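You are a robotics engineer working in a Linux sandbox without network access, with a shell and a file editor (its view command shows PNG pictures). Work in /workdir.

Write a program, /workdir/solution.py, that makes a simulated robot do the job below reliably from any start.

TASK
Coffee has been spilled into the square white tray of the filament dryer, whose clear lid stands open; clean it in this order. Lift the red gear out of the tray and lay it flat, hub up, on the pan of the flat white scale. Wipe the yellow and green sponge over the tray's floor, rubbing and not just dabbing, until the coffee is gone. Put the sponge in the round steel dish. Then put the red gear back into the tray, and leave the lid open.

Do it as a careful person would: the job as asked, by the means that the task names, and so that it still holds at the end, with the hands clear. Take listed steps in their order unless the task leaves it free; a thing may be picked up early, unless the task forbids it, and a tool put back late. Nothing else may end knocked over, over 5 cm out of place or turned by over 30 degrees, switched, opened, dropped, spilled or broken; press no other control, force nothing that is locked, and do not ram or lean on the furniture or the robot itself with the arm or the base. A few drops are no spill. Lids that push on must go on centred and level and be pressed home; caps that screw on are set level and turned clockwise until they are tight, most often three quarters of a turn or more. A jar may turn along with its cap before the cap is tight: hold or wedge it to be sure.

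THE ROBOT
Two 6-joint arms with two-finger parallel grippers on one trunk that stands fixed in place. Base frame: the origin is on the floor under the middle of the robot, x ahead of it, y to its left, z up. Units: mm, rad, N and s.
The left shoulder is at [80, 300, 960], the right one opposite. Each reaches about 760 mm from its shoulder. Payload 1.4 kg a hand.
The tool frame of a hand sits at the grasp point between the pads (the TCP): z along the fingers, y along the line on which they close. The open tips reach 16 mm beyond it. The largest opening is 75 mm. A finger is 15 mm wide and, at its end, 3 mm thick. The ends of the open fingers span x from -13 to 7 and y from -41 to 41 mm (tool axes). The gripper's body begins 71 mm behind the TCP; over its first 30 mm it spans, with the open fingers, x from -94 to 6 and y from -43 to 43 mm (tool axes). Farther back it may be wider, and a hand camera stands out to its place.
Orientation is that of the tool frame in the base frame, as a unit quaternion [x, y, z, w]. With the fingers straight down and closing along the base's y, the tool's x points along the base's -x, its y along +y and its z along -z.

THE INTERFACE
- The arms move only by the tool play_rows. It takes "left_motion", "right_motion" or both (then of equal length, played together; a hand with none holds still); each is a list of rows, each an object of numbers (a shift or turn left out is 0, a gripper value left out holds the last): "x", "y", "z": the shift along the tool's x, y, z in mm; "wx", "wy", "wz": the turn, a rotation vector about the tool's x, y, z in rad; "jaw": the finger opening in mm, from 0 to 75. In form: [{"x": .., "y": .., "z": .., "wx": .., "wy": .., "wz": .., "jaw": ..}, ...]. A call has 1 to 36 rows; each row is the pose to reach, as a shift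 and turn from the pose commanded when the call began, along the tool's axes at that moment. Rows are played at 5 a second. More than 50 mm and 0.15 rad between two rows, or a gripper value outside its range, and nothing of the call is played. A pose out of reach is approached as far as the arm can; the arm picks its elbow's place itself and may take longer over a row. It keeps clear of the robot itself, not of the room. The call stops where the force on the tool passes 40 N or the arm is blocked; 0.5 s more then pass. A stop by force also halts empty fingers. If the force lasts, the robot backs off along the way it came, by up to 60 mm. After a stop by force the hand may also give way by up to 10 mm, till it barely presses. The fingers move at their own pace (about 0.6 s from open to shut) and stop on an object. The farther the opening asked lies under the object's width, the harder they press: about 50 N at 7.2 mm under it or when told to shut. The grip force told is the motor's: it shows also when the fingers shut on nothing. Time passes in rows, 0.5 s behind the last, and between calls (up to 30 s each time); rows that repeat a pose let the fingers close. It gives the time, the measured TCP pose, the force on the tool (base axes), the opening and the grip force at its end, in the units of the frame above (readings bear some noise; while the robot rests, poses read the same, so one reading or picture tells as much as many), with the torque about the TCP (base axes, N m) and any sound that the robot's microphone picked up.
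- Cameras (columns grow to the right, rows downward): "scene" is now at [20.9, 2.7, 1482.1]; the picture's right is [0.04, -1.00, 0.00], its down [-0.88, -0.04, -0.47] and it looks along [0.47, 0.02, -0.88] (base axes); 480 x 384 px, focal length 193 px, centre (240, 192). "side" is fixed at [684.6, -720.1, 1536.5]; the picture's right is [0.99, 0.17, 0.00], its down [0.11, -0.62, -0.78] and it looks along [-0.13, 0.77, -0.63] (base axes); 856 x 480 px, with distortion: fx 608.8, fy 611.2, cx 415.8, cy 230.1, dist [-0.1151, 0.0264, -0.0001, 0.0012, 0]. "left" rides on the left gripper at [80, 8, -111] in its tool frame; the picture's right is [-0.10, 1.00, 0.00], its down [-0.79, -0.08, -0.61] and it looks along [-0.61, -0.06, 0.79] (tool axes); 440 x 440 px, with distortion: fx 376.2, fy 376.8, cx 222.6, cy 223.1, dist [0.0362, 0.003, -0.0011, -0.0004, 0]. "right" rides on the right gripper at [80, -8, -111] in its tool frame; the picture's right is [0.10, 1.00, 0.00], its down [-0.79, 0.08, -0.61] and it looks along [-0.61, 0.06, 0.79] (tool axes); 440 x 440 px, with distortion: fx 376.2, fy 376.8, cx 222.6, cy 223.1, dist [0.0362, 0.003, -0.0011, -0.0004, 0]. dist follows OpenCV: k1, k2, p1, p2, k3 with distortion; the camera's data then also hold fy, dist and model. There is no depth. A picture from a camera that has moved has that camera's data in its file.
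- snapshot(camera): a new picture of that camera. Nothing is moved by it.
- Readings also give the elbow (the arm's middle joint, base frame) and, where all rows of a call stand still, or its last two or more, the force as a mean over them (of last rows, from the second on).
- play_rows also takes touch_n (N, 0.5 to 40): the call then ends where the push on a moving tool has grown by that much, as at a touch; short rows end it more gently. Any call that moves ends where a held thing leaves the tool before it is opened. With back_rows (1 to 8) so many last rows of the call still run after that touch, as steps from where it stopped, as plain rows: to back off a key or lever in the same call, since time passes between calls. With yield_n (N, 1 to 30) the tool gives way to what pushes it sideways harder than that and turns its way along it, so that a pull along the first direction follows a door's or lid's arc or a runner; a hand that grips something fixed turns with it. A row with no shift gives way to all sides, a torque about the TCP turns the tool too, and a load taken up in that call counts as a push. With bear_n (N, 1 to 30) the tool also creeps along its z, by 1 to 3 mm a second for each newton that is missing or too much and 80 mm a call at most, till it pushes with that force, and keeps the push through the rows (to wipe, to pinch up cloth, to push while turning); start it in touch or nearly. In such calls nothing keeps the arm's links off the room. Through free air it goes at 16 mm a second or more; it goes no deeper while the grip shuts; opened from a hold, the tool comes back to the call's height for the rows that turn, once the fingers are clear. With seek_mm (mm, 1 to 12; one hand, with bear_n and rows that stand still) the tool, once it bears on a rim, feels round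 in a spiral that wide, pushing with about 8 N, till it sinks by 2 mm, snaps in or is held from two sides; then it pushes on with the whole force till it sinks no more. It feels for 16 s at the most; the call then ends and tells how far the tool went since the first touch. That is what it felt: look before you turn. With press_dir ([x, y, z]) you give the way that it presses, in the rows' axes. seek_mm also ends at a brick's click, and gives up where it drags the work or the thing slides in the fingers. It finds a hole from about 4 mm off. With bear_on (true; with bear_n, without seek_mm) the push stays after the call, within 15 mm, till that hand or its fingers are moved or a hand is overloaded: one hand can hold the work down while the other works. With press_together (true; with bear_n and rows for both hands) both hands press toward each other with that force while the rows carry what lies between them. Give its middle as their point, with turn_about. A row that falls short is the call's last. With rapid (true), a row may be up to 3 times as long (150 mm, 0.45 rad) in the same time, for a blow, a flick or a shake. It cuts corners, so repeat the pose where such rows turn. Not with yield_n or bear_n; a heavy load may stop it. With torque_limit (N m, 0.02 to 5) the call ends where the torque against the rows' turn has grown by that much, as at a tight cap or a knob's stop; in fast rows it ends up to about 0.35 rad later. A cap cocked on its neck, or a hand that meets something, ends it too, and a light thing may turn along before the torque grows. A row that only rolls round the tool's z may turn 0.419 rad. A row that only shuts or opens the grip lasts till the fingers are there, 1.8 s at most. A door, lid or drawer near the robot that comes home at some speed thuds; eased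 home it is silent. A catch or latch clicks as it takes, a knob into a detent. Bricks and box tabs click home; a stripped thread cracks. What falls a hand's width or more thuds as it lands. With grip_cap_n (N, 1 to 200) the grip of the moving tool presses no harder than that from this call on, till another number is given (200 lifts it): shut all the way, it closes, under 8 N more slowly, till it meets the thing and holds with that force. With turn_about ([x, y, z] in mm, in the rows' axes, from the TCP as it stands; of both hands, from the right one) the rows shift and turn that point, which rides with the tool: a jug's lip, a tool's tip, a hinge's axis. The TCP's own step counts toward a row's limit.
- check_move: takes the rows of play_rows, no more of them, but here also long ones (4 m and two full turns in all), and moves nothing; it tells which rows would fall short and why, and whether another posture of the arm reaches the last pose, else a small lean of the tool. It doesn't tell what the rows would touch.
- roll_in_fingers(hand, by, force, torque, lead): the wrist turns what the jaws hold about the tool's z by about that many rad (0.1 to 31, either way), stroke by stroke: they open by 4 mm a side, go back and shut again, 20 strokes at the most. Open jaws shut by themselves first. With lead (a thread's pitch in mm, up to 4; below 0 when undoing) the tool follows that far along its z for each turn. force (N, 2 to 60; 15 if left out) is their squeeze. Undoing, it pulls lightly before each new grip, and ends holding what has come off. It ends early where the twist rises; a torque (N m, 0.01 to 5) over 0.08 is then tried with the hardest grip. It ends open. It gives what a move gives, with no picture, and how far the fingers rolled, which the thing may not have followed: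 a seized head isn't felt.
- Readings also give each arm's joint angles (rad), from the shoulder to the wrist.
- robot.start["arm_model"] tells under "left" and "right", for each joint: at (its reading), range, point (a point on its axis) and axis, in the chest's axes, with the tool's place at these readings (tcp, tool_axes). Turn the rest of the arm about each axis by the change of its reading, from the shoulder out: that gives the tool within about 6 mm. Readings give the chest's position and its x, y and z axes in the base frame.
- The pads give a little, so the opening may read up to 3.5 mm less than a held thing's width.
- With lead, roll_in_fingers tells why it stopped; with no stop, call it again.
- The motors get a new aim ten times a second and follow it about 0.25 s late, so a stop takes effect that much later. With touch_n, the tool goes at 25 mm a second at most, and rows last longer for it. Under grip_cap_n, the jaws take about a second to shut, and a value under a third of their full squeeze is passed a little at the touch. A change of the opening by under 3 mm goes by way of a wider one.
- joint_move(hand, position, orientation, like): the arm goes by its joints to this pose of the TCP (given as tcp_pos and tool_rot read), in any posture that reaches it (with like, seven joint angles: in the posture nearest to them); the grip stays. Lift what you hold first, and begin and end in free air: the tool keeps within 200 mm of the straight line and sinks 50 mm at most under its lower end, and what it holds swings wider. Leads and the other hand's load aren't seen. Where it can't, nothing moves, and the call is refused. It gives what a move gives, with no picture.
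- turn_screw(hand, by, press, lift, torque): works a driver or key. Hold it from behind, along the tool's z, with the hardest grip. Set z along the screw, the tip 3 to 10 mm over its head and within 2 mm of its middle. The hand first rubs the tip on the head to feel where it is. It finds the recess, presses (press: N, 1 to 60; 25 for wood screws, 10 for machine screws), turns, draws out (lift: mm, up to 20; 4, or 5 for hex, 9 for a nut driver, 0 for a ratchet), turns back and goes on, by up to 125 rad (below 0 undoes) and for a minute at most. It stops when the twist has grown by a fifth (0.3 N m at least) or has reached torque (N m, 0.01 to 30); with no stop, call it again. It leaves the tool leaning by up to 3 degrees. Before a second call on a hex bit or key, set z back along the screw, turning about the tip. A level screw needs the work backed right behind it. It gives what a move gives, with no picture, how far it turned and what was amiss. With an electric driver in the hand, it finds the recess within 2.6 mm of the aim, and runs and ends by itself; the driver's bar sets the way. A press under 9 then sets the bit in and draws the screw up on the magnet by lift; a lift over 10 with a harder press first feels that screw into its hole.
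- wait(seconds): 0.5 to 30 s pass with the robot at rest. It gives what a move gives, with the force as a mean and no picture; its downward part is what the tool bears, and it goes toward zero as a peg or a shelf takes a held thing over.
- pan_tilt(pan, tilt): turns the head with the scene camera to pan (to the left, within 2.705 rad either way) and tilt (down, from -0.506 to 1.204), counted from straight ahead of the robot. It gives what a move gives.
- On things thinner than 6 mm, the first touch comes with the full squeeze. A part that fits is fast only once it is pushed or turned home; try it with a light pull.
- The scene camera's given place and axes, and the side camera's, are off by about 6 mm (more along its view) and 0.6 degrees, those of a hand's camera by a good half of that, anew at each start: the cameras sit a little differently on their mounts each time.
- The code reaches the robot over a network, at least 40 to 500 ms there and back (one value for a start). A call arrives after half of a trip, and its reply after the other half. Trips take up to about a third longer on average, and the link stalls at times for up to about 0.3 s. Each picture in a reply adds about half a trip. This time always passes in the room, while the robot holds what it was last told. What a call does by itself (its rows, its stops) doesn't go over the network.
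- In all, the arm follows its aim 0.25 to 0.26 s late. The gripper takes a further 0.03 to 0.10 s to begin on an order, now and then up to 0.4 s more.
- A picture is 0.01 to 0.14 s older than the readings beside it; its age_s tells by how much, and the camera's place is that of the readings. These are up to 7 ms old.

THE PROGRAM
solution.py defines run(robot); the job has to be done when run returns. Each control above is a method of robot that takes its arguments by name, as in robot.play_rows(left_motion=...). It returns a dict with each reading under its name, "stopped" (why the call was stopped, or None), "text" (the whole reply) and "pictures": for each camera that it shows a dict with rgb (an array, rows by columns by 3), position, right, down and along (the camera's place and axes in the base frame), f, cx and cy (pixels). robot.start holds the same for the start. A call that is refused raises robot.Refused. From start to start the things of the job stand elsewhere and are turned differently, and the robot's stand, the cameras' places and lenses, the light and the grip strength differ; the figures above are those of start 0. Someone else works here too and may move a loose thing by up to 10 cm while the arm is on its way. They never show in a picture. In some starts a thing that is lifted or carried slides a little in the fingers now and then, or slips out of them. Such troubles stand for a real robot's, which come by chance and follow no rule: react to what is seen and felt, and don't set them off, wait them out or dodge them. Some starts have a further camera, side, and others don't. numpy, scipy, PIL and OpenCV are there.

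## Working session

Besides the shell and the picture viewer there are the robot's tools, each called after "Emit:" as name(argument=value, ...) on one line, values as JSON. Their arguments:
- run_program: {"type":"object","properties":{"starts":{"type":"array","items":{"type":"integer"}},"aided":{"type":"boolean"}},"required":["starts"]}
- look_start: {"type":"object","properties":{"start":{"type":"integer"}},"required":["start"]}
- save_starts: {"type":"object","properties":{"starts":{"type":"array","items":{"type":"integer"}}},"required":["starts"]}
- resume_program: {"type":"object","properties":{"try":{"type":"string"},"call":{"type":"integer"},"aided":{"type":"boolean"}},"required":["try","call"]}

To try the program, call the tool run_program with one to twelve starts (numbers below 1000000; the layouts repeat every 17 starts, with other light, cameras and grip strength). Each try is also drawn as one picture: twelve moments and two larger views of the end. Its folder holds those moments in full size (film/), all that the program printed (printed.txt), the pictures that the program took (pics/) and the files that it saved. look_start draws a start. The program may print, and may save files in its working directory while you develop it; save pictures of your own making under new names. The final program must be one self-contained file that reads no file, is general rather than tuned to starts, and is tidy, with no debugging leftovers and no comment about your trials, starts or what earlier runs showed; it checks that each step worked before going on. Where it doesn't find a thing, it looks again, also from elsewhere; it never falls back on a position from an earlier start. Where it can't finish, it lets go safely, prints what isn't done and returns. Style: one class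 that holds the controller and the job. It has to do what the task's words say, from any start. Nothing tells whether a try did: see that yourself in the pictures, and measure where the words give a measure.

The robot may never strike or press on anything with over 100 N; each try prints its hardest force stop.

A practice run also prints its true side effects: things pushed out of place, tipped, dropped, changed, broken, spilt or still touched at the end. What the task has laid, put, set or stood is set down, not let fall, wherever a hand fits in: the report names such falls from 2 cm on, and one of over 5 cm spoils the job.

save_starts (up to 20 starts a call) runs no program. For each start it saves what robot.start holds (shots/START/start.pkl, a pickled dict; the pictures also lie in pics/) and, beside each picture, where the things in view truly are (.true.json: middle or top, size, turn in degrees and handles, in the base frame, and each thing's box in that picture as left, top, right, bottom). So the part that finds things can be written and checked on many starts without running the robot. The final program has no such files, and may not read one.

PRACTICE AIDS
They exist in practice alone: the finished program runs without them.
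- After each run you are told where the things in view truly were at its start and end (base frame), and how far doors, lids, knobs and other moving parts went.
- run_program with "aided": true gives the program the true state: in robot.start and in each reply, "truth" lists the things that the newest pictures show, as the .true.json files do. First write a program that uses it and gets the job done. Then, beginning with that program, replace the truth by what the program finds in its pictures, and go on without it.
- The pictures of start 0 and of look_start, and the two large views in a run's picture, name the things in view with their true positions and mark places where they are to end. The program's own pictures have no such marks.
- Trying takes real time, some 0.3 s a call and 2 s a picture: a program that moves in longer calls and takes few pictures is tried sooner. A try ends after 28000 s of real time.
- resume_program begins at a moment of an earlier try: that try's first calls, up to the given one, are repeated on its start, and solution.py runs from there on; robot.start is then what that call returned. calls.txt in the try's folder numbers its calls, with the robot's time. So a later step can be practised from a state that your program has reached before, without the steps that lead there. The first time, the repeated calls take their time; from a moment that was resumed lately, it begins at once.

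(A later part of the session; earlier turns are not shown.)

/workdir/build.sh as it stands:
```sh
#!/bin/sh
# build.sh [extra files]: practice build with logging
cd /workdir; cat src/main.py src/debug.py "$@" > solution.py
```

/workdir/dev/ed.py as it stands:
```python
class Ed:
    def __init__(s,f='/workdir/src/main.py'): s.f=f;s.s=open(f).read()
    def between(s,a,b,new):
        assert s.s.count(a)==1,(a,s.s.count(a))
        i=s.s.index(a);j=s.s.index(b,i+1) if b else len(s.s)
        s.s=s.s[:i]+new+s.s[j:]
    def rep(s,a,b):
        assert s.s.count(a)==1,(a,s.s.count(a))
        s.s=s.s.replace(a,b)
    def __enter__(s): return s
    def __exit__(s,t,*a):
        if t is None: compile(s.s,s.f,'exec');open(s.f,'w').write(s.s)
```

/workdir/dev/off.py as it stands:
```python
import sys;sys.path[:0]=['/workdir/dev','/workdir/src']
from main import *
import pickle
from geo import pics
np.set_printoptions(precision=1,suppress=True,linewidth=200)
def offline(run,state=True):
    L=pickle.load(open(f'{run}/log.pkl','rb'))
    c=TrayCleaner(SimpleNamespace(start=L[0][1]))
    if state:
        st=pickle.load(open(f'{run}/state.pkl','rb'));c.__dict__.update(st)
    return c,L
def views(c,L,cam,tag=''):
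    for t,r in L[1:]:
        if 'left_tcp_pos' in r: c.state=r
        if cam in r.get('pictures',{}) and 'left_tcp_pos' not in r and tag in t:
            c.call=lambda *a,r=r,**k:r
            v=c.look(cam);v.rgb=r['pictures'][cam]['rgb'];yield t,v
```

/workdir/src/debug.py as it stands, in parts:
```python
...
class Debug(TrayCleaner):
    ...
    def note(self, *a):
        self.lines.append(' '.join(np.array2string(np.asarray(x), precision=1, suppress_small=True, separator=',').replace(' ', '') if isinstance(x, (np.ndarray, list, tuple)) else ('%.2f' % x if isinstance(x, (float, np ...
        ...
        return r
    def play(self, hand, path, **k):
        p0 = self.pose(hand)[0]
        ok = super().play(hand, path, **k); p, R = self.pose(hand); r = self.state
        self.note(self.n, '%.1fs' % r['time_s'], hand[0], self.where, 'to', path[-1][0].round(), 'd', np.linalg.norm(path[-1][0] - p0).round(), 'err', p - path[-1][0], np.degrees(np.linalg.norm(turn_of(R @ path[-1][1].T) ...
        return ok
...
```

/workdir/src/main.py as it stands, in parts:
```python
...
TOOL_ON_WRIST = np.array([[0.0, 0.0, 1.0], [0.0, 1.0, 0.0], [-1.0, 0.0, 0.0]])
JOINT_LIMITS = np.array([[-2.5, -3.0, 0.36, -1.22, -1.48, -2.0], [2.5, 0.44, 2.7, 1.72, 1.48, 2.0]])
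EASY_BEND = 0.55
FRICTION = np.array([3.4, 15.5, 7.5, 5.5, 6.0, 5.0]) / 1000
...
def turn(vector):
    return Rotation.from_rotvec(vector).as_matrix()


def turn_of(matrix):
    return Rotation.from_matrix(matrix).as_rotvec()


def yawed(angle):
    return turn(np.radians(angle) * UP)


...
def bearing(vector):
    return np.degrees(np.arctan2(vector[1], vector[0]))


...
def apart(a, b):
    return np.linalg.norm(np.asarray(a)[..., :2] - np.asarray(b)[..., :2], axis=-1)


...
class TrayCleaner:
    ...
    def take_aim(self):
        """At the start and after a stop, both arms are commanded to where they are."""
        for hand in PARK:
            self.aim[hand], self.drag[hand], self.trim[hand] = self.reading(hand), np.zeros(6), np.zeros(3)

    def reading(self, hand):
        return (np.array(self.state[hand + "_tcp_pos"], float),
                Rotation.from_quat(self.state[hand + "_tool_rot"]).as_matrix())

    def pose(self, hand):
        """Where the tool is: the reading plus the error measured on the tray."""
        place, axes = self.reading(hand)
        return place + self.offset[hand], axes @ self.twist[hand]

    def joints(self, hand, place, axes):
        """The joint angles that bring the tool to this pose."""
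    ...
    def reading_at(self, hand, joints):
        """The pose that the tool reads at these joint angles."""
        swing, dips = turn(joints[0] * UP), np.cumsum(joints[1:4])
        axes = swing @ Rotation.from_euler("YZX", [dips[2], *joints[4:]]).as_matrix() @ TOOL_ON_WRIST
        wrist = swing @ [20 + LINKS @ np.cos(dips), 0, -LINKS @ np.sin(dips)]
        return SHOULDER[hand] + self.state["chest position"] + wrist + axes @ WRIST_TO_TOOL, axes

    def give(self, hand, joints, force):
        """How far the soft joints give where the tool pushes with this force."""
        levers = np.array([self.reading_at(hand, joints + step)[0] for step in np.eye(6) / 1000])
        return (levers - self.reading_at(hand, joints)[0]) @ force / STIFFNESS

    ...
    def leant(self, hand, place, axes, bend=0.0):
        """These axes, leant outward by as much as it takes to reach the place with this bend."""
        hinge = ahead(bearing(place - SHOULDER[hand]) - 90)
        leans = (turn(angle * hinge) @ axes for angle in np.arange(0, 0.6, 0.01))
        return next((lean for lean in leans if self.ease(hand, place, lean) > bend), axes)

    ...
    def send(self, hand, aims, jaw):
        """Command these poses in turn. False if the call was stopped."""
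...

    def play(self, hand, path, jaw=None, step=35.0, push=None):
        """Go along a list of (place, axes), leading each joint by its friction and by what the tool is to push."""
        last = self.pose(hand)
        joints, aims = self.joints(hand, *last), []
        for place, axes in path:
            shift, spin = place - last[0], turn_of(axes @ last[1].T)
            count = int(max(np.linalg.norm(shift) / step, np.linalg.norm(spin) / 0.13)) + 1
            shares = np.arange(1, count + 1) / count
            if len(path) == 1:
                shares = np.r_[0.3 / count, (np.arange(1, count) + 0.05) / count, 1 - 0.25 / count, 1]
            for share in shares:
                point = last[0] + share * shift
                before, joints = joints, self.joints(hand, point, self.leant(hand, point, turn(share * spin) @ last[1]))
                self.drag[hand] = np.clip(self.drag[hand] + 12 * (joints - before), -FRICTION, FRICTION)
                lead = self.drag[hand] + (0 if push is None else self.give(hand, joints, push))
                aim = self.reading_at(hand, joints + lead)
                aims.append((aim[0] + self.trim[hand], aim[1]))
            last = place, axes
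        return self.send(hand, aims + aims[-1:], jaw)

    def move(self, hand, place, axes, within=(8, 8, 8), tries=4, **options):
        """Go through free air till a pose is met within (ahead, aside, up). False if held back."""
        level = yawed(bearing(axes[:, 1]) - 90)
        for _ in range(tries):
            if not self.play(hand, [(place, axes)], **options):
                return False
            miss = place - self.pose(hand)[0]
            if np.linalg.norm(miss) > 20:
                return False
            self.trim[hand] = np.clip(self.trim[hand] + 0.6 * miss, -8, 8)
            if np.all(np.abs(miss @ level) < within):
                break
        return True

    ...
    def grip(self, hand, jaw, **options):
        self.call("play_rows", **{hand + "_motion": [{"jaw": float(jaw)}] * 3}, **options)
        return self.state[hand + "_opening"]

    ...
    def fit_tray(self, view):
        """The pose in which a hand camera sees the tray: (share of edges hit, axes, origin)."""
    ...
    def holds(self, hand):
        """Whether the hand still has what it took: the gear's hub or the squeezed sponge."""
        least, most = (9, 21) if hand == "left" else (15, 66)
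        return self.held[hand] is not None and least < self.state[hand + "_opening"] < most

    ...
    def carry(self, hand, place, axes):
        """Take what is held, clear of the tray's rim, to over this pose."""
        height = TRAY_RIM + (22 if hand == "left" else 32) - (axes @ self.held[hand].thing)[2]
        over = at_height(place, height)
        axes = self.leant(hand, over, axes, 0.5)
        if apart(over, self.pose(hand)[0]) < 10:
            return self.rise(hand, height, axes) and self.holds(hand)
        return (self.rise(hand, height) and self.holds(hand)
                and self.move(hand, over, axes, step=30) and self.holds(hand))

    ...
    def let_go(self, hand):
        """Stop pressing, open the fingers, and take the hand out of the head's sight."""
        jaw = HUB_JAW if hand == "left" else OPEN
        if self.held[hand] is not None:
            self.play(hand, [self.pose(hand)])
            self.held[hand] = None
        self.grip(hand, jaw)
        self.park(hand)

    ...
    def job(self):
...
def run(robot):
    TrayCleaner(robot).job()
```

View /workdir/v/a.png

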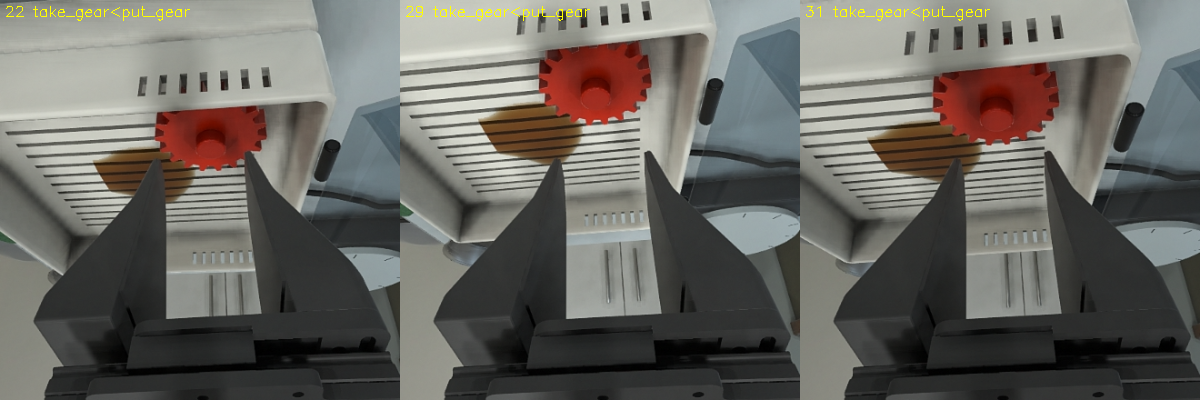

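```bash
cd /workdir; cat > /tmp/a.py <<'EOF'
import sys;sys.path[:0]=['/workdir/dev']
from off import *
c,L=offline('runs/012_start407')
np.set_printoptions(precision=3)
for t,r in L[1:]:
    if t.split()[0] in ('21','22','23','27','28','29'):
        print(t,[ (k,r[k]) for k in ('time_s','left_tcp_pos','left_joint angles') if k in r])
        for k,p in r.get('pictures',{}).items():
            if k=='left': print('    ',k,p['position'],p['along'],p.get('age_s'))
for t,v in views(c,L,'left','take_gear'):
    if t.split()[0] in ('22','29'):
        sh,ax,o=c.fit_tray(v);print(t,sh,o-c.tray,np.degrees(turn_of(ax@yawed(c.tray_yaw).T)))
EOF
python3 /tmp/a.py; sed -n '/^1[5-8] /p' runs/012_start407/log.txt | cut -c1-150
```

```text
21 take_gear<put_gear [('time_s', 27.0), ('left_tcp_pos', [601.8, 98.8, 907.6]), ('left_joint angles', [0.333, 1.052, 0.0, 0.571, 1.018, 1.382, -0.438])]
22 take_gear<put_gear []
     left [519.4 192.2 962.2] [ 0.613 -0.694 -0.377] 0.045
23 grip<let_go [('time_s', 28.3), ('left_tcp_pos', [599.2, 99.2, 901.4]), ('left_joint angles', [0.333, 1.065, 0.0, 0.565, 1.031, 1.381, -0.442])]
27 take_gear<put_gear [('time_s', 35.5), ('left_tcp_pos', [591.4, 99.8, 890.7]), ('left_joint angles', [0.337, 1.009, 0.0, 0.71, 0.953, 1.381, -0.436])]
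28 take_gear<put_gear [('time_s', 36.8), ('left_tcp_pos', [598.9, 100.6, 899.6]), ('left_joint angles', [0.333, 1.07, 0.0, 0.559, 1.037, 1.389, -0.442])]
29 take_gear<put_gear []
     left [517.6 193.7 958.8] [ 0.605 -0.689 -0.399] 0.044
22 take_gear<put_gear 0.6683282741572281 [24.404 -7.512 34.436] [-1.088 -5.264  0.122]
29 take_gear<put_gear 0.7334398551550405 [ 6.969 -0.593  1.351] [ 0.655  0.158 -0.016]
15 snap scene find<find_sponge
16 15.9s l register<survey to [545.,128.,944.] d 320.00 err [-0.4,-0.4,-4.7] 0.20 F [-9.1,3.7,-2.9] jaw 75.10 0.10 bend 0.60 
17 snap left register<survey
18 22.6s l park<survey to [288.,333.,950.] d 320.00 err [-0.5,0.,3.4] 0.80 F [4.7,-1.1,2.4] jaw 75.10 0.00 bend 1.69 
```

```bash
cd /workdir; cat > /tmp/a.py <<'EOF'
import sys,glob;sys.path[:0]=['/workdir/dev']
from off import *
from multiprocessing import Pool
def f(run):
    c,L=offline(run);out=[]
    first=True
    for t,v in views(c,L,'left','take_gear'):
        tcp,tool=c.pose('left')
        if apart(tcp,c.tray)>120 or tcp[2]<875: continue
        sh,ax,o=c.fit_tray(v);e=yawed(c.tray_yaw)@ax.T
        rt,rR=c.reading('left');r=[r for tt,r in L if tt==t][0]['pictures']['left']
        out.append('%s %s sh %.2f bend %.2f err %s rot %.1f moved %s age %.2f'%(run[9:],t.split()[0],sh,c.joints('left',tcp,tool)[2],c.tray+e@(tcp-o)-tcp,np.degrees(np.linalg.norm(turn_of(e))),np.array(r['position'])-rt-rR@[80,8,-111],r['age_s']))
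    return out
with Pool(4) as p:
    for o in p.map(f,sorted(glob.glob('runs/01[12]_*'))): print('\n'.join(o))
c,L=offline('runs/012_start407');print([ (j['range']) for j in L[0][1]['arm_model']['left']['joints']] if 'joints' in L[0][1]['arm_model']['left'] else L[0][1]['arm_model']['left'].keys())
EOF
python3 /tmp/a.py
```

```text
start311 22 sh 0.74 bend 0.40 err [-1.2  0.7 -1.3] rot 0.4 moved [0.7 1.  0.4] age 0.05
start318 22 sh 0.72 bend 0.45 err [-1.8  0.8 -0.8] rot 0.3 moved [-0.1  0.5  0.3] age 0.05
start342 23 sh 0.71 bend 0.91 err [-1.6  0.7 -0.3] rot 0.4 moved [0.2 0.4 0.1] age 0.12
start343 22 sh 0.74 bend 0.41 err [-0.7 -2.2 -0.9] rot 0.2 moved [ 0.  -0.6  0.1] age 0.04
start346 22 sh 0.63 bend 0.43 err [-0.6  0.1  3.6] rot 0.8 moved [-2.2  1.3 -2.7] age 0.03
start309 22 sh 0.72 bend 0.39 err [-0.9 -0.8 -0.2] rot 0.4 moved [-1.   0.3 -0. ] age 0.03
start401 22 sh 0.72 bend 0.74 err [-0.8  0.5  0.3] rot 0.2 moved [-0.7 -0.4  0.1] age 0.03
start402 22 sh 0.72 bend 0.66 err [-0.8  0.6  0.2] rot 0.2 moved [-1.4 -0.1  0.4] age 0.12
start403 22 sh 0.70 bend 0.38 err [-2.3 -1.2 -0.4] rot 0.3 moved [0.9 0.3 1.9] age 0.03
start404 22 sh 0.70 bend 0.42 err [-1.6  1.  -0. ] rot 0.5 moved [-0.   0.   0.2] age 0.09
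start405 22 sh 0.71 bend 0.37 err [-0.7 -0.2  0.4] rot 0.2 moved [-0.5 -0.4  0.2] age 0.02
start406 22 sh 0.72 bend 0.42 err [-1.   1.2 -0. ] rot 0.3 moved [-0.4 -0.7  0.7] age 0.06
start407 22 sh 0.67 bend 0.33 err [-19.2   6.5 -30.7] rot 5.4 moved [ 0.8 -0.1 -1.2] age 0.04
start407 29 sh 0.73 bend 0.32 err [-7.2  1.5 -2.2] rot 0.7 moved [0.5 0.4 0.1] age 0.04
start408 23 sh 0.70 bend 0.44 err [ 0.4 -2.3 -0.2] rot 0.7 moved [-0.1  1.2  0.4] age 0.12
start409 22 sh 0.72 bend 0.50 err [-0.8 -0.3  0.2] rot 0.3 moved [-1.6  0.7 -2.1] age 0.05
dict_keys(['at', 'range', 'point', 'axis', 'slides', 'tcp', 'tool_axes'])
```

```bash
cd /workdir; python3 - <<'EOF'
import pickle
L=pickle.load(open('runs/012_start407/log.pkl','rb'));m=L[0][1]['arm_model']['left'];print(m['range'],m['at'])
EOF
cat dev/plan.py; cat runs/01[12]*/log.txt | grep -E " err .* bend 0\.([0-3]|4[0-2])" | sed -E 's/^[0-9]+ [0-9.]+s //; s/ to .* bend/ /' | awk '{k=$1" "$2; n[k]++; if(!(k in m)||$3<m[k])m[k]=$3} END{for(k in n)print k,n[k],m[k]}'
```

```text
[[-2.58309, 3.01942], [-1.53589, 2.05949], [0.0, 0.0], [0.03491, 3.05433], [-1.53589, 1.53589], [0.03491, 3.10669], [-2.05949, 2.05949]] [-0.00244, 0.46688, 0.0, 1.62508, 1.03847, 1.5687, -0.00454]
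import sys;sys.path[:0]=['dev','src']
from main import *
from geo import truth
import pickle,time
np.set_printoptions(precision=0,suppress=True,linewidth=200)
class Fake:
    def __init__(s,i): s.start=pickle.load(open(f'shots/{i}/start.pkl','rb'))
ht=lambda R:'h%4.0f t%3.0f'%(bearing(R[:,1])-90,np.degrees(np.arccos(-R[2,2])))
for i in range(17):
    T=truth(i);c=TrayCleaner(Fake(i));g=lambda n:np.array(T[n].get('centre',T[n].get('top')),float)
    c.tray=g('dryer chamber');c.tray_yaw=-45;c.pan=g('parts scale pan');c.pan_yaw=45;c.dish=at_height(g('marble dish'),DISH_FLOOR);c.gear=at_height(g('printed gear'),TRAY_FLOOR);c.sponge=at_height(g('sponge'),BENCH)
    c.home=(c.gear+c.tray)/2;t=time.process_time()
    R=c.gear_posture(c.pan);p=c.over_hub(c.gear,R);o=f'{i:2} gear {ht(R)} b{c.ease("left",p,R):.2f} g{c.clearance(p,R,36):3.0f}'
    c.gear=c.pan;R=c.gear_posture(c.home);p=c.over_hub(c.home,R);o+=f' | back {ht(R)} b{c.ease("left",p,R):.2f} g{c.clearance(p,R,36):3.0f}'
    view=c.look.__func__(SimpleNamespace(call=lambda *a,**k:c.state),'scene');_,yaw=min(c.spot_sponges(view,BENCH),key=lambda s:apart(s[0],c.sponge),default=(0,-20))
    h,tl,back=c.sponge_grasp(yaw);R=posture(h,tl);p=c.sponge-back*ahead(h)+23*UP;o+=f' | sponge {ht(R)} back{back:3.0f} b{c.ease("right",p,R):.2f} g{c.clearance(p,R,75):3.0f}'
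    c.held['right']=SimpleNamespace(thing=(c.sponge-p)@R,tilt=tl)
    R=posture(40,max(tl,c.wiping_tilt(back)));p=c.tray-back*ahead(40)+23*UP
    o+=f' | wipe {ht(R)} g{min(c.clearance(p+yawed(-45)@[x,y,0],R,36) for x in (-45,45) for y in (-25,25)):3.0f}'
    p,R=c.dish_pose();s=p+R@c.held['right'].thing-c.dish
    print(o+f' | dish {ht(R)} b{c.ease("right",p,R):.2f} g{c.clearance(p,R,75):3.0f} {s} {time.process_time()-t:.1f}s')
r set_down<lay_sponge 1 0.38
r rise<carry 6 0.27
r rise<park 16 0.28
r let_go<lay_sponge 1 0.42
l set_down<lay_gear 5 0.39
r carry<rub 1 0.38
r touch_down<set_down 2 0.42
l carry<lay_gear 3 0.30
r rub<wipe 7 0.35
l rise<park 12 0.28
r carry<wipe 12 0.30
r rise<dish_has_moved 3 0.31
l rise<carry 12 0.31
l take_gear<put_gear 22 0.27
```

```bash
cd /workdir; cat > /tmp/e.py <<'EOF'
import sys; sys.path.insert(0,'/workdir/dev')
from ed import Ed
with Ed() as e:
    e.rep('[-2.5, -3.0, 0.36,','[-2.5, -3.0, 0.4,')
    e.rep('''        axes = self.leant(hand, over, axes, 0.5)
''','')
    e.rep('''        level = yawed(bearing(axes[:, 1]) - 90)
        for _ in range(tries):''','''        level, axes = yawed(bearing(axes[:, 1]) - 90), self.leant(hand, place, axes, EASY_BEND - 0.05)
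        for _ in range(tries):''')
    e.between('    def play(self, hand, path','    def move(self','''    def play(self, hand, place, axes, jaw=None, step=35.0, push=None):
        """Go straight to a pose, leading each joint by its friction and by what the tool is to push."""
        origin, frame = self.pose(hand)
        shift, spin = place - origin, turn_of(axes @ frame.T)
        count = int(max(np.linalg.norm(shift) / step, np.linalg.norm(spin) / 0.13)) + 1

        def joints_at(share):
            point = origin + share * shift + self.trim[hand]
            return self.joints(hand, point, self.leant(hand, point, turn(share * spin) @ frame))

        joints, aims = joints_at(0), []
        for share in np.r_[0.3, np.arange(1, count) + 0.05, count - 0.25, count] / count:
            before, joints = joints, joints_at(share)
            self.drag[hand] = np.clip(self.drag[hand] + 12 * (joints - before), -FRICTION, FRICTION)
            lead = self.drag[hand] + (0 if push is None else self.give(hand, joints, push))
            aims.append(self.reading_at(hand, joints + lead))
        return self.send(hand, aims + aims[-1:], jaw)

''')
    import re
    e.s=e.s.replace('self.play(hand, [self.pose(hand)])','self.play(hand, *self.pose(hand))')
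    e.s,n=re.subn(r'self\.play\(hand, \[\((.*?), axes\)\]',r'self.play(hand, \1, axes',e.s);print(n)
with Ed('/workdir/src/debug.py') as e:
    e.rep('''    def play(self, hand, path, **k):
''','''    def play(self, hand, place, axes, **k):
        path = [(place, axes)]
''')
    e.rep('super().play(hand, path, **k)','super().play(hand, place, axes, **k)')
EOF
python3 /tmp/e.py; grep -n "self.play(" src/main.py; python3 dev/plan.py
```

```text
6
251:            if not self.play(hand, place, axes, **options):
264:            if not self.play(hand, place - depth * UP, axes, step=8):
775:            self.play(hand, *self.pose(hand))
843:            elif not self.play(hand, place - 2 * UP, axes, step=8):
962:        if not self.play(hand, place, axes, step=6, push=-WIPING_FORCE / 2 * UP):
967:            if not (self.holds(hand) and self.play(hand, goal, axes, step=22, push=push)):
969:        return self.play(hand, place + 20 * UP, axes, step=10) and self.holds(hand)
 0 gear h -45 t 18 b0.58 g 21 | back h -45 t 20 b0.56 g 43 | sponge h  76 t 46 back 19 b1.05 g 22 | wipe h  40 t 46 g 14 | dish h  13 t 60 b0.51 g  7 [ 0.  0. 15.] 0.6s
 1 gear h -45 t 12 b0.55 g 20 | back h -45 t 14 b0.48 g 43 | sponge h -22 t 34 back  8 b1.53 g 53 | wipe h  40 t 34 g 17 | dish h  14 t 42 b0.62 g 12 [0. 0. 0.] 0.5s
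 2 gear h -45 t 12 b1.00 g 21 | back h -45 t 12 b0.90 g 43 | sponge h  29 t 26 back  8 b1.56 g 73 | wipe h  40 t 26 g 18 | dish h  17 t 34 b0.59 g 15 [0. 0. 0.] 0.4s
 3 gear h -45 t 18 b0.58 g 21 | back h -45 t 20 b0.56 g 43 | sponge h  38 t 46 back 11 b1.59 g 22 | wipe h  40 t 46 g 15 | dish h  14 t 54 b0.53 g  7 [0. 0. 0.] 0.5s
 4 gear h -45 t 18 b0.58 g 21 | back h -45 t 20 b0.56 g 43 | sponge h-268 t 38 back  8 b1.25 g 38 | wipe h  40 t 38 g 16 | dish h  15 t 44 b0.55 g 12 [0. 0. 0.] 0.4s
 5 gear h -45 t 28 b0.53 g 20 | back h -45 t 30 b0.50 g 42 | sponge h -22 t 46 back 22 b1.52 g 22 | wipe h  40 t 46 g 14 | dish h  13 t 62 b0.40 g  7 [ 0.  0. 21.] 0.4s
 6 gear h -45 t 36 b0.61 g 20 | back h -45 t 36 b0.51 g 39 | sponge h -21 t 46 back 22 b1.11 g 22 | wipe h  40 t 50 g 11 | dish h  15 t 64 b0.42 g  7 [-10.  -3.  27.] 0.5s
 7 gear h -45 t 24 b0.59 g 20 | back h -45 t 26 b0.53 g 42 | sponge h  29 t 38 back  8 b1.42 g 43 | wipe h  40 t 38 g 16 | dish h  15 t 46 b0.59 g 11 [0. 0. 0.] 0.5s
 8 gear h -45 t 12 b0.81 g 20 | back h -45 t 12 b0.72 g 43 | sponge h-262 t 37 back  8 b1.31 g 36 | wipe h  40 t 37 g 16 | dish h  18 t 41 b0.65 g 14 [0. 0. 0.] 0.5s
 9 gear h -45 t 28 b0.53 g 20 | back h -45 t 30 b0.51 g 42 | sponge h  90 t 46 back 13 b1.00 g 22 | wipe h  40 t 46 g 15 | dish h  11 t 58 b0.61 g  7 [0. 0. 8.] 0.3s
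10 gear h -45 t 12 b0.81 g 20 | back h -45 t 12 b0.72 g 43 | sponge h  12 t 36 back  8 b1.65 g 48 | wipe h  40 t 36 g 16 | dish h  22 t 40 b0.56 g 14 [0. 0. 0.] 0.5s
11 gear h -45 t 12 b0.81 g 20 | back h -45 t 12 b0.71 g 43 | sponge h  58 t 45 back  9 b1.68 g 24 | wipe h  40 t 45 g 15 | dish h  17 t 51 b0.47 g 10 [0. 0. 0.] 0.3s
12 gear h -45 t 18 b0.58 g 21 | back h -45 t 20 b0.55 g 43 | sponge h -10 t 46 back 17 b1.77 g 22 | wipe h  40 t 46 g 14 | dish h  14 t 60 b0.55 g  7 [ 0.  0. 14.] 0.5s
13 gear h -45 t 12 b0.55 g 20 | back h -45 t 14 b0.48 g 43 | sponge h  84 t 32 back  8 b1.43 g 58 | wipe h  40 t 32 g 17 | dish h  16 t 40 b0.62 g 13 [0. 0. 0.] 0.5s
14 gear h -45 t 12 b0.55 g 20 | back h -45 t 14 b0.48 g 43 | sponge h  17 t 32 back  8 b1.70 g 50 | wipe h  40 t 32 g 17 | dish h  12 t 40 b0.62 g 13 [0. 0. 0.] 0.4s
15 gear h -45 t 18 b0.58 g 21 | back h -45 t 20 b0.55 g 43 | sponge h -18 t 41 back  8 b1.46 g 27 | wipe h  40 t 41 g 16 | dish h  20 t 49 b0.61 g 10 [0. 0. 0.] 0.5s
16 gear h -45 t 28 b0.53 g 20 | back h -45 t 30 b0.50 g 42 | sponge h  -8 t 42 back  8 b1.63 g 32 | wipe h  40 t 42 g 16 | dish h   7 t 42 b0.64 g 14 [0. 0. 0.] 0.3s
```

```bash
cd /workdir; cat > src/e5.py <<'EOF'

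def experiment(c):
    # practice only: let go once on the way, to try the recovery
    seed=int(abs(sum(c.state['left_tcp_pos'])*10+sum(c.state['right_tcp_pos'])*130))
    rng=np.random.default_rng(seed)
    plan={'left':[int(rng.integers(2)),float(rng.uniform(.05,.9))],'right':[int(rng.integers(2)),float(rng.uniform(.05,1))]}
    print(plan)
    base=Debug.play
    def play(self,hand,place,axes,**k):
        p,R=self.pose(hand)
        if self.holds(hand) and apart(p,place)>90 and plan[hand]:
            plan[hand][0]-=1
            if plan[hand][0]<0:
                s=plan[hand][1];plan[hand]=None
                base(self,hand,p+s*(place-p),turn(s*turn_of(axes@R.T))@R,**k)
                self.grip(hand,36 if hand=='left' else 75);self.grip(hand,0);self.take_aim();self.note('    DROPPED',hand,self.pose(hand)[0])
                return False
        return base(self,hand,place,axes,**k)
    Debug.play=play
    c.job()
EOF
./build.sh src/e5.py
```

```text
(no output)
```

Emit:
run_program(starts=[410,411,412,413,414,415], aided=true)

```text
start 410: the program ran to its end; ended at 137 s after 86 calls; force stops 0; side effects: sponge was dropped, not set down; sponge was let fall 10 cm into its place; picture: runs/013_start410/film.png
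truly, at the start (base frame, mm): printed gear middle [495.0, 134.0, 818.0], turned -45.0 degrees; parts scale pan top [320.0, 186.0, 778.0], turned -45.0 degrees; sponge middle [503.0, -204.0, 776.0]; marble dish middle [653.0, -118.0, 781.0], turned -150.0 degrees; dryer chamber top [495.0, 71.0, 809.0], turned -45.0 degrees; printer stop key middle [473.0, 388.0, 790.0], slid to -0.0 (shut 0.0, open 2.0); print key middle [448.0, 413.0, 790.0], slid to -0.0 (shut 0.0, open 2.0); printed bearing block middle [325.0, 382.0, 771.0], turned -45.0 degrees; parts scale middle [308.0, 173.0, 769.0], turned -45.0 degrees; build plate middle [453.0, 523.0, 847.0], turned -45.0 degrees; bed carriage middle [453.0, 523.0, 836.0], slid to 0.0 (shut 0.0, open 130.0); filament dryer lid middle [597.0, 172.0, 940.0], turned to 105.0 degrees (shut 0.0, open 105.0); filament dryer middle [495.0, 71.0, 802.0], turned -45.0 degrees; parts scale tare button middle [286.0, 74.0, 779.0], slid to -0.0 (shut 0.0, open 2.0); filament printer middle [518.0, 557.0, 943.0], turned -45.0 degrees; lower guide tube middle [640.0, 486.0, 898.0]
truly, at the end (base frame, mm): printed gear middle [316.0, 185.0, 787.0], turned -42.0 degrees; parts scale pan top [320.0, 186.0, 778.0], turned -45.0 degrees; sponge middle [597.0, -21.0, 792.0]; marble dish middle [653.0, -118.0, 781.0], turned -150.0 degrees; dryer chamber top [495.0, 71.0, 809.0], turned -45.0 degrees; printed bearing block middle [325.0, 382.0, 771.0], turned -45.0 degrees; parts scale middle [308.0, 173.0, 769.0], turned -45.0 degrees; build plate middle [453.0, 523.0, 847.0], turned -45.0 degrees; bed carriage middle [453.0, 523.0, 836.0], slid to 0.0 (shut 0.0, open 130.0); filament spool middle [180.0, 534.0, 782.0], turned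 -25.0 degrees; parts scale tare button middle [286.0, 74.0, 779.0], slid to -0.0 (shut 0.0, open 2.0); print head cable middle [526.0, 492.0, 1094.0]; print head middle [495.0, 566.0, 1017.0], slid to 0.0 (shut -60.0, open 60.0); filament dryer lid middle [597.0, 172.0, 940.0], turned to 105.0 degrees (shut 0.0, open 105.0); filament tube middle [476.0, 584.0, 1114.0]; glue stick middle [272.0, 647.0, 808.0], turned -45.0 degrees
truly, parts that move: printer stop key slides from 0 (shut) to 2 (open) mm: -0 at the start, -0 to -0 on the way, -0 at the end; print key slides from 0 (shut) to 2 (open) mm: -0 at the start, -0 to -0 on the way, -0 at the end; bed carriage slides from 0 (shut) to 130 (open) mm: 0 at the start, 0 to 0 on the way, 0 at the end; filament dryer lid turns from 0 (shut) to 105 (open) degrees: 105 at the start, 105 to 105 on the way, 105 at the end; parts scale tare button slides from 0 (shut) to 2 (open) mm: -0 at the start, -0 to -0 on the way, -0 at the end; print head slides from -60 (shut) to 60 (open) mm: 0 at the start, 0 to 0 on the way, 0 at the end; turntable switch turns from -12 (shut) to 12 (open) degrees: -12 at the start, -12 to -12 on the way, -12 at the end; turntable plate turns from 0 (shut) to 360 (open) degrees: 0 at the start, 0 to 0 on the way, 0 at the end
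{'left': [1, 0.6508586854803599], 'right': [1, 0.6384999748446495]}
Stopped: the sponge is not to be seen. Not done: wipe the tray clean; put the sponge in the dish; put the gear back into the tray.

start 411: the program ran to its end; ended at 201 s after 115 calls; force stops 0; side effects: sponge was dropped, not set down; sponge was let fall 11 cm into its place; picture: runs/013_start411/film.png
truly, at the start (base frame, mm): printed gear middle [566.0, 134.0, 818.0], turned -45.0 degrees; parts scale pan top [391.0, 186.0, 778.0], turned -45.0 degrees; sponge middle [564.0, -168.0, 776.0]; marble dish middle [740.0, -130.0, 781.0], turned 135.0 degrees; dryer chamber top [566.0, 71.0, 809.0], turned -45.0 degrees; parts scale tare button middle [356.0, 74.0, 779.0], slid to -0.0 (shut 0.0, open 2.0); parts scale middle [378.0, 173.0, 769.0], turned -45.0 degrees; filament dryer switch middle [447.0, 51.0, 785.0], turned to -12.0 degrees (shut -12.0, open 12.0); printed bearing block middle [396.0, 382.0, 771.0], turned -45.0 degrees; filament dryer middle [566.0, 71.0, 802.0], turned -45.0 degrees; filament dryer lid middle [667.0, 172.0, 940.0], turned to 105.0 degrees (shut 0.0, open 105.0)
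truly, at the end (base frame, mm): printed gear middle [405.0, 181.0, 787.0], turned -44.0 degrees; parts scale pan top [391.0, 186.0, 778.0], turned -45.0 degrees; sponge middle [682.0, -40.0, 776.0]; marble dish middle [740.0, -130.0, 781.0], turned 135.0 degrees; dryer chamber top [566.0, 71.0, 809.0], turned -45.0 degrees; printed bearing block middle [396.0, 382.0, 771.0], turned -45.0 degrees; parts scale middle [378.0, 173.0, 769.0], turned -45.0 degrees; filament spool middle [251.0, 534.0, 782.0], turned -25.0 degrees; parts scale tare button middle [356.0, 74.0, 779.0], slid to -0.0 (shut 0.0, open 2.0); build plate middle [523.0, 523.0, 847.0], turned -45.0 degrees; bed carriage middle [523.0, 523.0, 836.0], slid to 0.0 (shut 0.0, open 130.0); glue stick middle [343.0, 647.0, 808.0], turned -45.0 degrees; print head middle [566.0, 566.0, 1017.0], slid to 0.0 (shut -60.0, open 60.0); print head cable middle [597.0, 492.0, 1094.0]; filament tube middle [546.0, 584.0, 1114.0]; filament dryer lid middle [667.0, 172.0, 940.0], turned to 105.0 degrees (shut 0.0, open 105.0)
truly, parts that move: parts scale tare button slides from 0 (shut) to 2 (open) mm: -0 at the start, -0 to -0 on the way, -0 at the end; filament dryer switch turns from -12 (shut) to 12 (open) degrees: -12 at the start, -12 to -12 on the way, -12 at the end; filament dryer lid turns from 0 (shut) to 105 (open) degrees: 105 at the start, 105 to 105 on the way, 105 at the end; print key slides from 0 (shut) to 2 (open) mm: -0 at the start, -0 to -0 on the way, -0 at the end; bed carriage slides from 0 (shut) to 130 (open) mm: 0 at the start, 0 to 0 on the way, 0 at the end; print head slides from -60 (shut) to 60 (open) mm: 0 at the start, 0 to 0 on the way, 0 at the end; printer stop key slides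 from 0 (shut) to 2 (open) mm: -0 at the start, -0 to -0 on the way, -0 at the end; turntable switch turns from -12 (shut) to 12 (open) degrees: -12 at the start, -12 to -12 on the way, -12 at the end
{'left': [0, 0.05524105709128746], 'right': [1, 0.6326294537269381]}
Stopped: the sponge lies where the hand can't get at it. Not done: wipe the tray clean; put the sponge in the dish; put the gear back into the tray.

start 412: the program ran to its end; ended at 194 s after 108 calls; force stops 0; side effects: gear red was dropped, not set down; sponge was dropped, not set down; printed gear was let fall 5 cm into its place; sponge was let fall 7 cm into its place; picture: runs/013_start412/film.png
truly, at the start (base frame, mm): printed gear middle [566.0, 134.0, 818.0], turned -45.0 degrees; parts scale pan top [391.0, 186.0, 778.0], turned -45.0 degrees; sponge middle [490.0, -100.0, 776.0]; marble dish middle [699.0, -128.0, 781.0], turned -127.0 degrees; dryer chamber top [566.0, 71.0, 809.0], turned -45.0 degrees; printed bearing block middle [396.0, 382.0, 771.0], turned -45.0 degrees; parts scale middle [378.0, 173.0, 769.0], turned -45.0 degrees; print key middle [519.0, 413.0, 790.0], slid to -0.0 (shut 0.0, open 2.0); printer stop key middle [544.0, 388.0, 790.0], slid to -0.0 (shut 0.0, open 2.0); parts scale tare button middle [356.0, 74.0, 779.0], slid to -0.0 (shut 0.0, open 2.0); build plate middle [523.0, 523.0, 847.0], turned -45.0 degrees; bed carriage middle [523.0, 523.0, 836.0], slid to 0.0 (shut 0.0, open 130.0); filament dryer switch middle [447.0, 51.0, 785.0], turned to -12.0 degrees (shut -12.0, open 12.0); filament spool middle [251.0, 534.0, 782.0], turned -25.0 degrees; filament dryer middle [566.0, 71.0, 802.0], turned -45.0 degrees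; filament dryer lid middle [667.0, 172.0, 940.0], turned to 105.0 degrees (shut 0.0, open 105.0)
truly, at the end (base frame, mm): printed gear middle [384.0, 182.0, 787.0], turned -40.0 degrees; parts scale pan top [391.0, 186.0, 778.0], turned -45.0 degrees; sponge middle [705.0, -140.0, 790.0]; marble dish middle [699.0, -128.0, 781.0], turned -127.0 degrees; dryer chamber top [566.0, 71.0, 809.0], turned -45.0 degrees; printed bearing block middle [396.0, 382.0, 771.0], turned -45.0 degrees; parts scale middle [378.0, 173.0, 769.0], turned -45.0 degrees; filament spool middle [251.0, 534.0, 782.0], turned -25.0 degrees; print key middle [519.0, 413.0, 790.0], slid to -0.0 (shut 0.0, open 2.0); printer stop key middle [544.0, 388.0, 790.0], slid to -0.0 (shut 0.0, open 2.0); parts scale tare button middle [356.0, 74.0, 779.0], slid to -0.0 (shut 0.0, open 2.0); build plate middle [523.0, 523.0, 847.0], turned -45.0 degrees; bed carriage middle [523.0, 523.0, 836.0], slid to 0.0 (shut 0.0, open 130.0); filament dryer switch middle [447.0, 51.0, 785.0], turned to -12.0 degrees (shut -12.0, open 12.0); glue stick middle [343.0, 647.0, 808.0], turned -45.0 degrees; print head middle [566.0, 566.0, 1017.0], slid to 0.0 (shut -60.0, open 60.0)
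truly, parts that move: print key slides from 0 (shut) to 2 (open) mm: -0 at the start, -0 to -0 on the way, -0 at the end; printer stop key slides from 0 (shut) to 2 (open) mm: -0 at the start, -0 to -0 on the way, -0 at the end; parts scale tare button slides from 0 (shut) to 2 (open) mm: -0 at the start, -0 to -0 on the way, -0 at the end; bed carriage slides from 0 (shut) to 130 (open) mm: 0 at the start, 0 to 0 on the way, 0 at the end; filament dryer switch turns from -12 (shut) to 12 (open) degrees: -12 at the start, -12 to -12 on the way, -12 at the end; filament dryer lid turns from 0 (shut) to 105 (open) degrees: 105 at the start, 105 to 105 on the way, 105 at the end; print head slides from -60 (shut) to 60 (open) mm: 0 at the start, 0 to 0 on the way, 0 at the end; turntable switch turns from -12 (shut) to 12 (open) degrees: -12 at the start, -12 to -12 on the way, -12 at the end
{'left': [0, 0.882271522810473], 'right': [1, 0.8024377236514324]}
Stopped: the sponge is not to be seen. Not done: wipe the tray clean; put the sponge in the dish; put the gear back into the tray.

start 413: the program ran to its end; ended at 142 s after 89 calls; force stops 0; side effects: sponge was dropped, not set down; sponge was let fall 8 cm into its place; picture: runs/013_start413/film.png
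truly, at the start (base frame, mm): printed gear middle [601.0, 99.0, 818.0], turned -45.0 degrees; parts scale pan top [426.0, 151.0, 778.0], turned -45.0 degrees; sponge middle [571.0, -183.0, 776.0]; marble dish middle [786.0, -133.0, 781.0], turned 134.0 degrees; dryer chamber top [601.0, 35.0, 809.0], turned -45.0 degrees; printed bearing block middle [431.0, 346.0, 771.0], turned -45.0 degrees; parts scale middle [414.0, 138.0, 769.0], turned -45.0 degrees; print key middle [554.0, 378.0, 790.0], slid to -0.0 (shut 0.0, open 2.0); printer stop key middle [579.0, 353.0, 790.0], slid to -0.0 (shut 0.0, open 2.0); build plate middle [559.0, 488.0, 847.0], turned -45.0 degrees; filament spool middle [286.0, 499.0, 782.0], turned -25.0 degrees; bed carriage middle [559.0, 488.0, 836.0], slid to 0.0 (shut 0.0, open 130.0); parts scale tare button middle [392.0, 38.0, 779.0], slid to -0.0 (shut 0.0, open 2.0); filament printer middle [624.0, 522.0, 943.0], turned -45.0 degrees; print head middle [601.0, 531.0, 1017.0], slid to 0.0 (shut -60.0, open 60.0); filament dryer middle [601.0, 35.0, 802.0], turned -45.0 degrees
truly, at the end (base frame, mm): printed gear middle [431.0, 140.0, 787.0], turned -49.0 degrees; parts scale pan top [426.0, 151.0, 778.0], turned -45.0 degrees; sponge middle [772.0, -132.0, 807.0]; marble dish middle [786.0, -133.0, 781.0], turned 134.0 degrees; dryer chamber top [601.0, 35.0, 809.0], turned -45.0 degrees; printed bearing block middle [431.0, 346.0, 771.0], turned -45.0 degrees; filament spool middle [286.0, 499.0, 782.0], turned -25.0 degrees; parts scale middle [414.0, 138.0, 769.0], turned -45.0 degrees; build plate middle [559.0, 488.0, 847.0], turned -45.0 degrees; bed carriage middle [559.0, 488.0, 836.0], slid to 0.0 (shut 0.0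, open 130.0); glue stick middle [378.0, 612.0, 808.0], turned -45.0 degrees; parts scale tare button middle [392.0, 38.0, 779.0], slid to -0.0 (shut 0.0, open 2.0); print head middle [601.0, 531.0, 1017.0], slid to 0.0 (shut -60.0, open 60.0); print head cable middle [632.0, 456.0, 1094.0]; filament tube middle [582.0, 548.0, 1114.0]; printer gantry middle [611.0, 572.0, 1027.0], slid to 0.0 (shut 0.0, open 135.0)
truly, parts that move: print key slides from 0 (shut) to 2 (open) mm: -0 at the start, -0 to -0 on the way, -0 at the end; printer stop key slides from 0 (shut) to 2 (open) mm: -0 at the start, -0 to -0 on the way, -0 at the end; bed carriage slides from 0 (shut) to 130 (open) mm: 0 at the start, 0 to 0 on the way, 0 at the end; parts scale tare button slides from 0 (shut) to 2 (open) mm: -0 at the start, -0 to -0 on the way, -0 at the end; print head slides from -60 (shut) to 60 (open) mm: 0 at the start, 0 to 0 on the way, 0 at the end; printer switch turns from -12 (shut) to 12 (open) degrees: -12 at the start, -12 to -12 on the way, -12 at the end; filament dryer lid turns from 0 (shut) to 105 (open) degrees: 105 at the start, 105 to 105 on the way, 105 at the end; turntable switch turns from -12 (shut) to 12 (open) degrees: -12 at the start, -12 to -12 on the way, -12 at the end
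{'left': [1, 0.6914868700456378], 'right': [1, 0.7599636821263117]}
Stopped: the sponge is not to be seen. Not done: wipe the tray clean; put the sponge in the dish; put the gear back into the tray.

start 414: the program ran to its end; ended at 193 s after 142 calls; force stops 0; side effects: gear red was dropped, not set down; sponge was dropped, not set down; printed gear was let fall 8 cm into its place; sponge was let fall 6 cm into its place; picture: runs/013_start414/film.png
truly, at the start (base frame, mm): printed gear middle [636.0, 134.0, 818.0], turned -45.0 degrees; parts scale pan top [462.0, 186.0, 778.0], turned -45.0 degrees; sponge middle [646.0, -194.0, 776.0]; marble dish middle [795.0, -107.0, 781.0], turned 125.0 degrees; dryer chamber top [636.0, 71.0, 809.0], turned -45.0 degrees; printed bearing block middle [467.0, 382.0, 771.0], turned -45.0 degrees; parts scale middle [449.0, 173.0, 769.0], turned -45.0 degrees; printer stop key middle [614.0, 388.0, 790.0], slid to -0.0 (shut 0.0, open 2.0); filament spool middle [322.0, 534.0, 782.0], turned -25.0 degrees; build plate middle [594.0, 523.0, 847.0], turned -45.0 degrees; bed carriage middle [594.0, 523.0, 836.0], slid to 0.0 (shut 0.0, open 130.0); filament dryer middle [636.0, 71.0, 802.0], turned -45.0 degrees; glue stick middle [414.0, 647.0, 808.0], turned -45.0 degrees; filament dryer lid middle [738.0, 172.0, 940.0], turned to 105.0 degrees (shut 0.0, open 105.0); filament printer middle [659.0, 557.0, 943.0], turned -45.0 degrees; print head middle [637.0, 566.0, 1017.0], slid to 0.0 (shut -60.0, open 60.0)
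truly, at the end (base frame, mm): printed gear middle [469.0, 179.0, 787.0], turned -44.0 degrees; parts scale pan top [462.0, 186.0, 778.0], turned -45.0 degrees; sponge middle [624.0, 60.0, 825.0]; marble dish middle [795.0, -107.0, 781.0], turned 125.0 degrees; dryer chamber top [636.0, 71.0, 809.0], turned -45.0 degrees; printed bearing block middle [467.0, 382.0, 771.0], turned -45.0 degrees; filament spool middle [322.0, 534.0, 782.0], turned -25.0 degrees; parts scale middle [449.0, 173.0, 769.0], turned -45.0 degrees; parts scale tare button middle [427.0, 74.0, 779.0], slid to -0.0 (shut 0.0, open 2.0); glue stick middle [414.0, 647.0, 808.0], turned -45.0 degrees; build plate middle [594.0, 523.0, 847.0], turned -45.0 degrees; bed carriage middle [594.0, 523.0, 836.0], slid to 0.0 (shut 0.0, open 130.0); print head middle [637.0, 566.0, 1017.0], slid to 0.0 (shut -60.0, open 60.0); print head cable middle [667.0, 492.0, 1094.0]; filament tube middle [617.0, 584.0, 1114.0]
truly, parts that move: printer stop key slides from 0 (shut) to 2 (open) mm: -0 at the start, -0 to -0 on the way, -0 at the end; bed carriage slides from 0 (shut) to 130 (open) mm: 0 at the start, 0 to 0 on the way, 0 at the end; filament dryer lid turns from 0 (shut) to 105 (open) degrees: 105 at the start, 105 to 105 on the way, 105 at the end; print head slides from -60 (shut) to 60 (open) mm: 0 at the start, 0 to 0 on the way, 0 at the end; parts scale tare button slides from 0 (shut) to 2 (open) mm: -0 at the start, -0 to -0 on the way, -0 at the end; print key slides from 0 (shut) to 2 (open) mm: -0 at the start, -0 to -0 on the way, -0 at the end; filament dryer switch turns from -12 (shut) to 12 (open) degrees: -12 at the start, -12 to -12 on the way, -12 at the end; turntable plate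 turns from 0 (shut) to 360 (open) degrees: 0 at the start, 0 to 0 on the way, 0 at the end
{'left': [0, 0.7942514852495394], 'right': [0, 0.6746443190119193]}
Stopped: the sponge is not to be seen. Not done: wipe the tray clean; put the sponge in the dish; put the gear back into the tray.

start 415: the program ran to its end; ended at 270 s after 170 calls; force stops 0; side effects: none; picture: runs/013_start415/film.png
truly, at the start (base frame, mm): printed gear middle [566.0, 64.0, 818.0], turned -45.0 degrees; parts scale pan top [391.0, 115.0, 778.0], turned -45.0 degrees; sponge middle [577.0, -257.0, 776.0]; marble dish middle [704.0, -129.0, 781.0], turned 133.0 degrees; dryer chamber top [566.0, 0.0, 809.0], turned -45.0 degrees; printed bearing block middle [396.0, 311.0, 771.0], turned -45.0 degrees; filament spool middle [251.0, 463.0, 782.0], turned -25.0 degrees; printer switch middle [387.0, 471.0, 786.0], turned to -12.0 degrees (shut -12.0, open 12.0); parts scale tare button middle [356.0, 3.0, 779.0], slid to -0.0 (shut 0.0, open 2.0); print head cable middle [597.0, 421.0, 1094.0]; print head middle [566.0, 495.0, 1017.0], slid to 0.0 (shut -60.0, open 60.0); build plate middle [523.0, 453.0, 847.0], turned -45.0 degrees; print key middle [519.0, 342.0, 790.0], slid to -0.0 (shut 0.0, open 2.0); filament tube middle [546.0, 513.0, 1114.0]; bed carriage middle [523.0, 453.0, 836.0], slid to 0.0 (shut 0.0, open 130.0); parts scale middle [378.0, 103.0, 769.0], turned -45.0 degrees
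truly, at the end (base frame, mm): printed gear middle [560.0, 38.0, 818.0], turned -45.0 degrees; parts scale pan top [391.0, 115.0, 778.0], turned -45.0 degrees; sponge middle [704.0, -127.0, 790.0]; marble dish middle [704.0, -129.0, 781.0], turned 134.0 degrees; dryer chamber top [566.0, 0.0, 809.0], turned -45.0 degrees; printed bearing block middle [396.0, 311.0, 771.0], turned -45.0 degrees; filament spool middle [251.0, 463.0, 782.0], turned -25.0 degrees; build plate middle [523.0, 453.0, 847.0], turned -45.0 degrees; bed carriage middle [523.0, 453.0, 836.0], slid to 0.0 (shut 0.0, open 130.0); parts scale middle [378.0, 103.0, 769.0], turned -45.0 degrees; glue stick middle [343.0, 576.0, 808.0], turned -45.0 degrees; print head middle [566.0, 495.0, 1017.0], slid to 0.0 (shut -60.0, open 60.0); print head cable middle [597.0, 421.0, 1094.0]; filament tube middle [546.0, 513.0, 1114.0]; printer gantry middle [576.0, 536.0, 1027.0], slid to 0.0 (shut 0.0, open 135.0); parts scale tare button middle [356.0, 3.0, 779.0], slid to -0.0 (shut 0.0, open 2.0)
truly, parts that move: printer switch turns from -12 (shut) to 12 (open) degrees: -12 at the start, -12 to -12 on the way, -12 at the end; parts scale tare button slides from 0 (shut) to 2 (open) mm: -0 at the start, -0 to -0 on the way, -0 at the end; print head slides from -60 (shut) to 60 (open) mm: 0 at the start, 0 to 0 on the way, 0 at the end; print key slides from 0 (shut) to 2 (open) mm: -0 at the start, -0 to -0 on the way, -0 at the end; bed carriage slides from 0 (shut) to 130 (open) mm: 0 at the start, 0 to 0 on the way, 0 at the end; printer stop key slides from 0 (shut) to 2 (open) mm: -0 at the start, -0 to -0 on the way, -0 at the end; filament dryer lid turns from 0 (shut) to 105 (open) degrees: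 105 at the start, 105 to 105 on the way, 105 at the end; filament dryer switch turns from -12 (shut) to 12 (open) degrees: -12 at the start, -12 to -12 on the way, -12 at the end
{'left': [1, 0.1408659083233391], 'right': [1, 0.10241148864454212]}
All steps are done.
```

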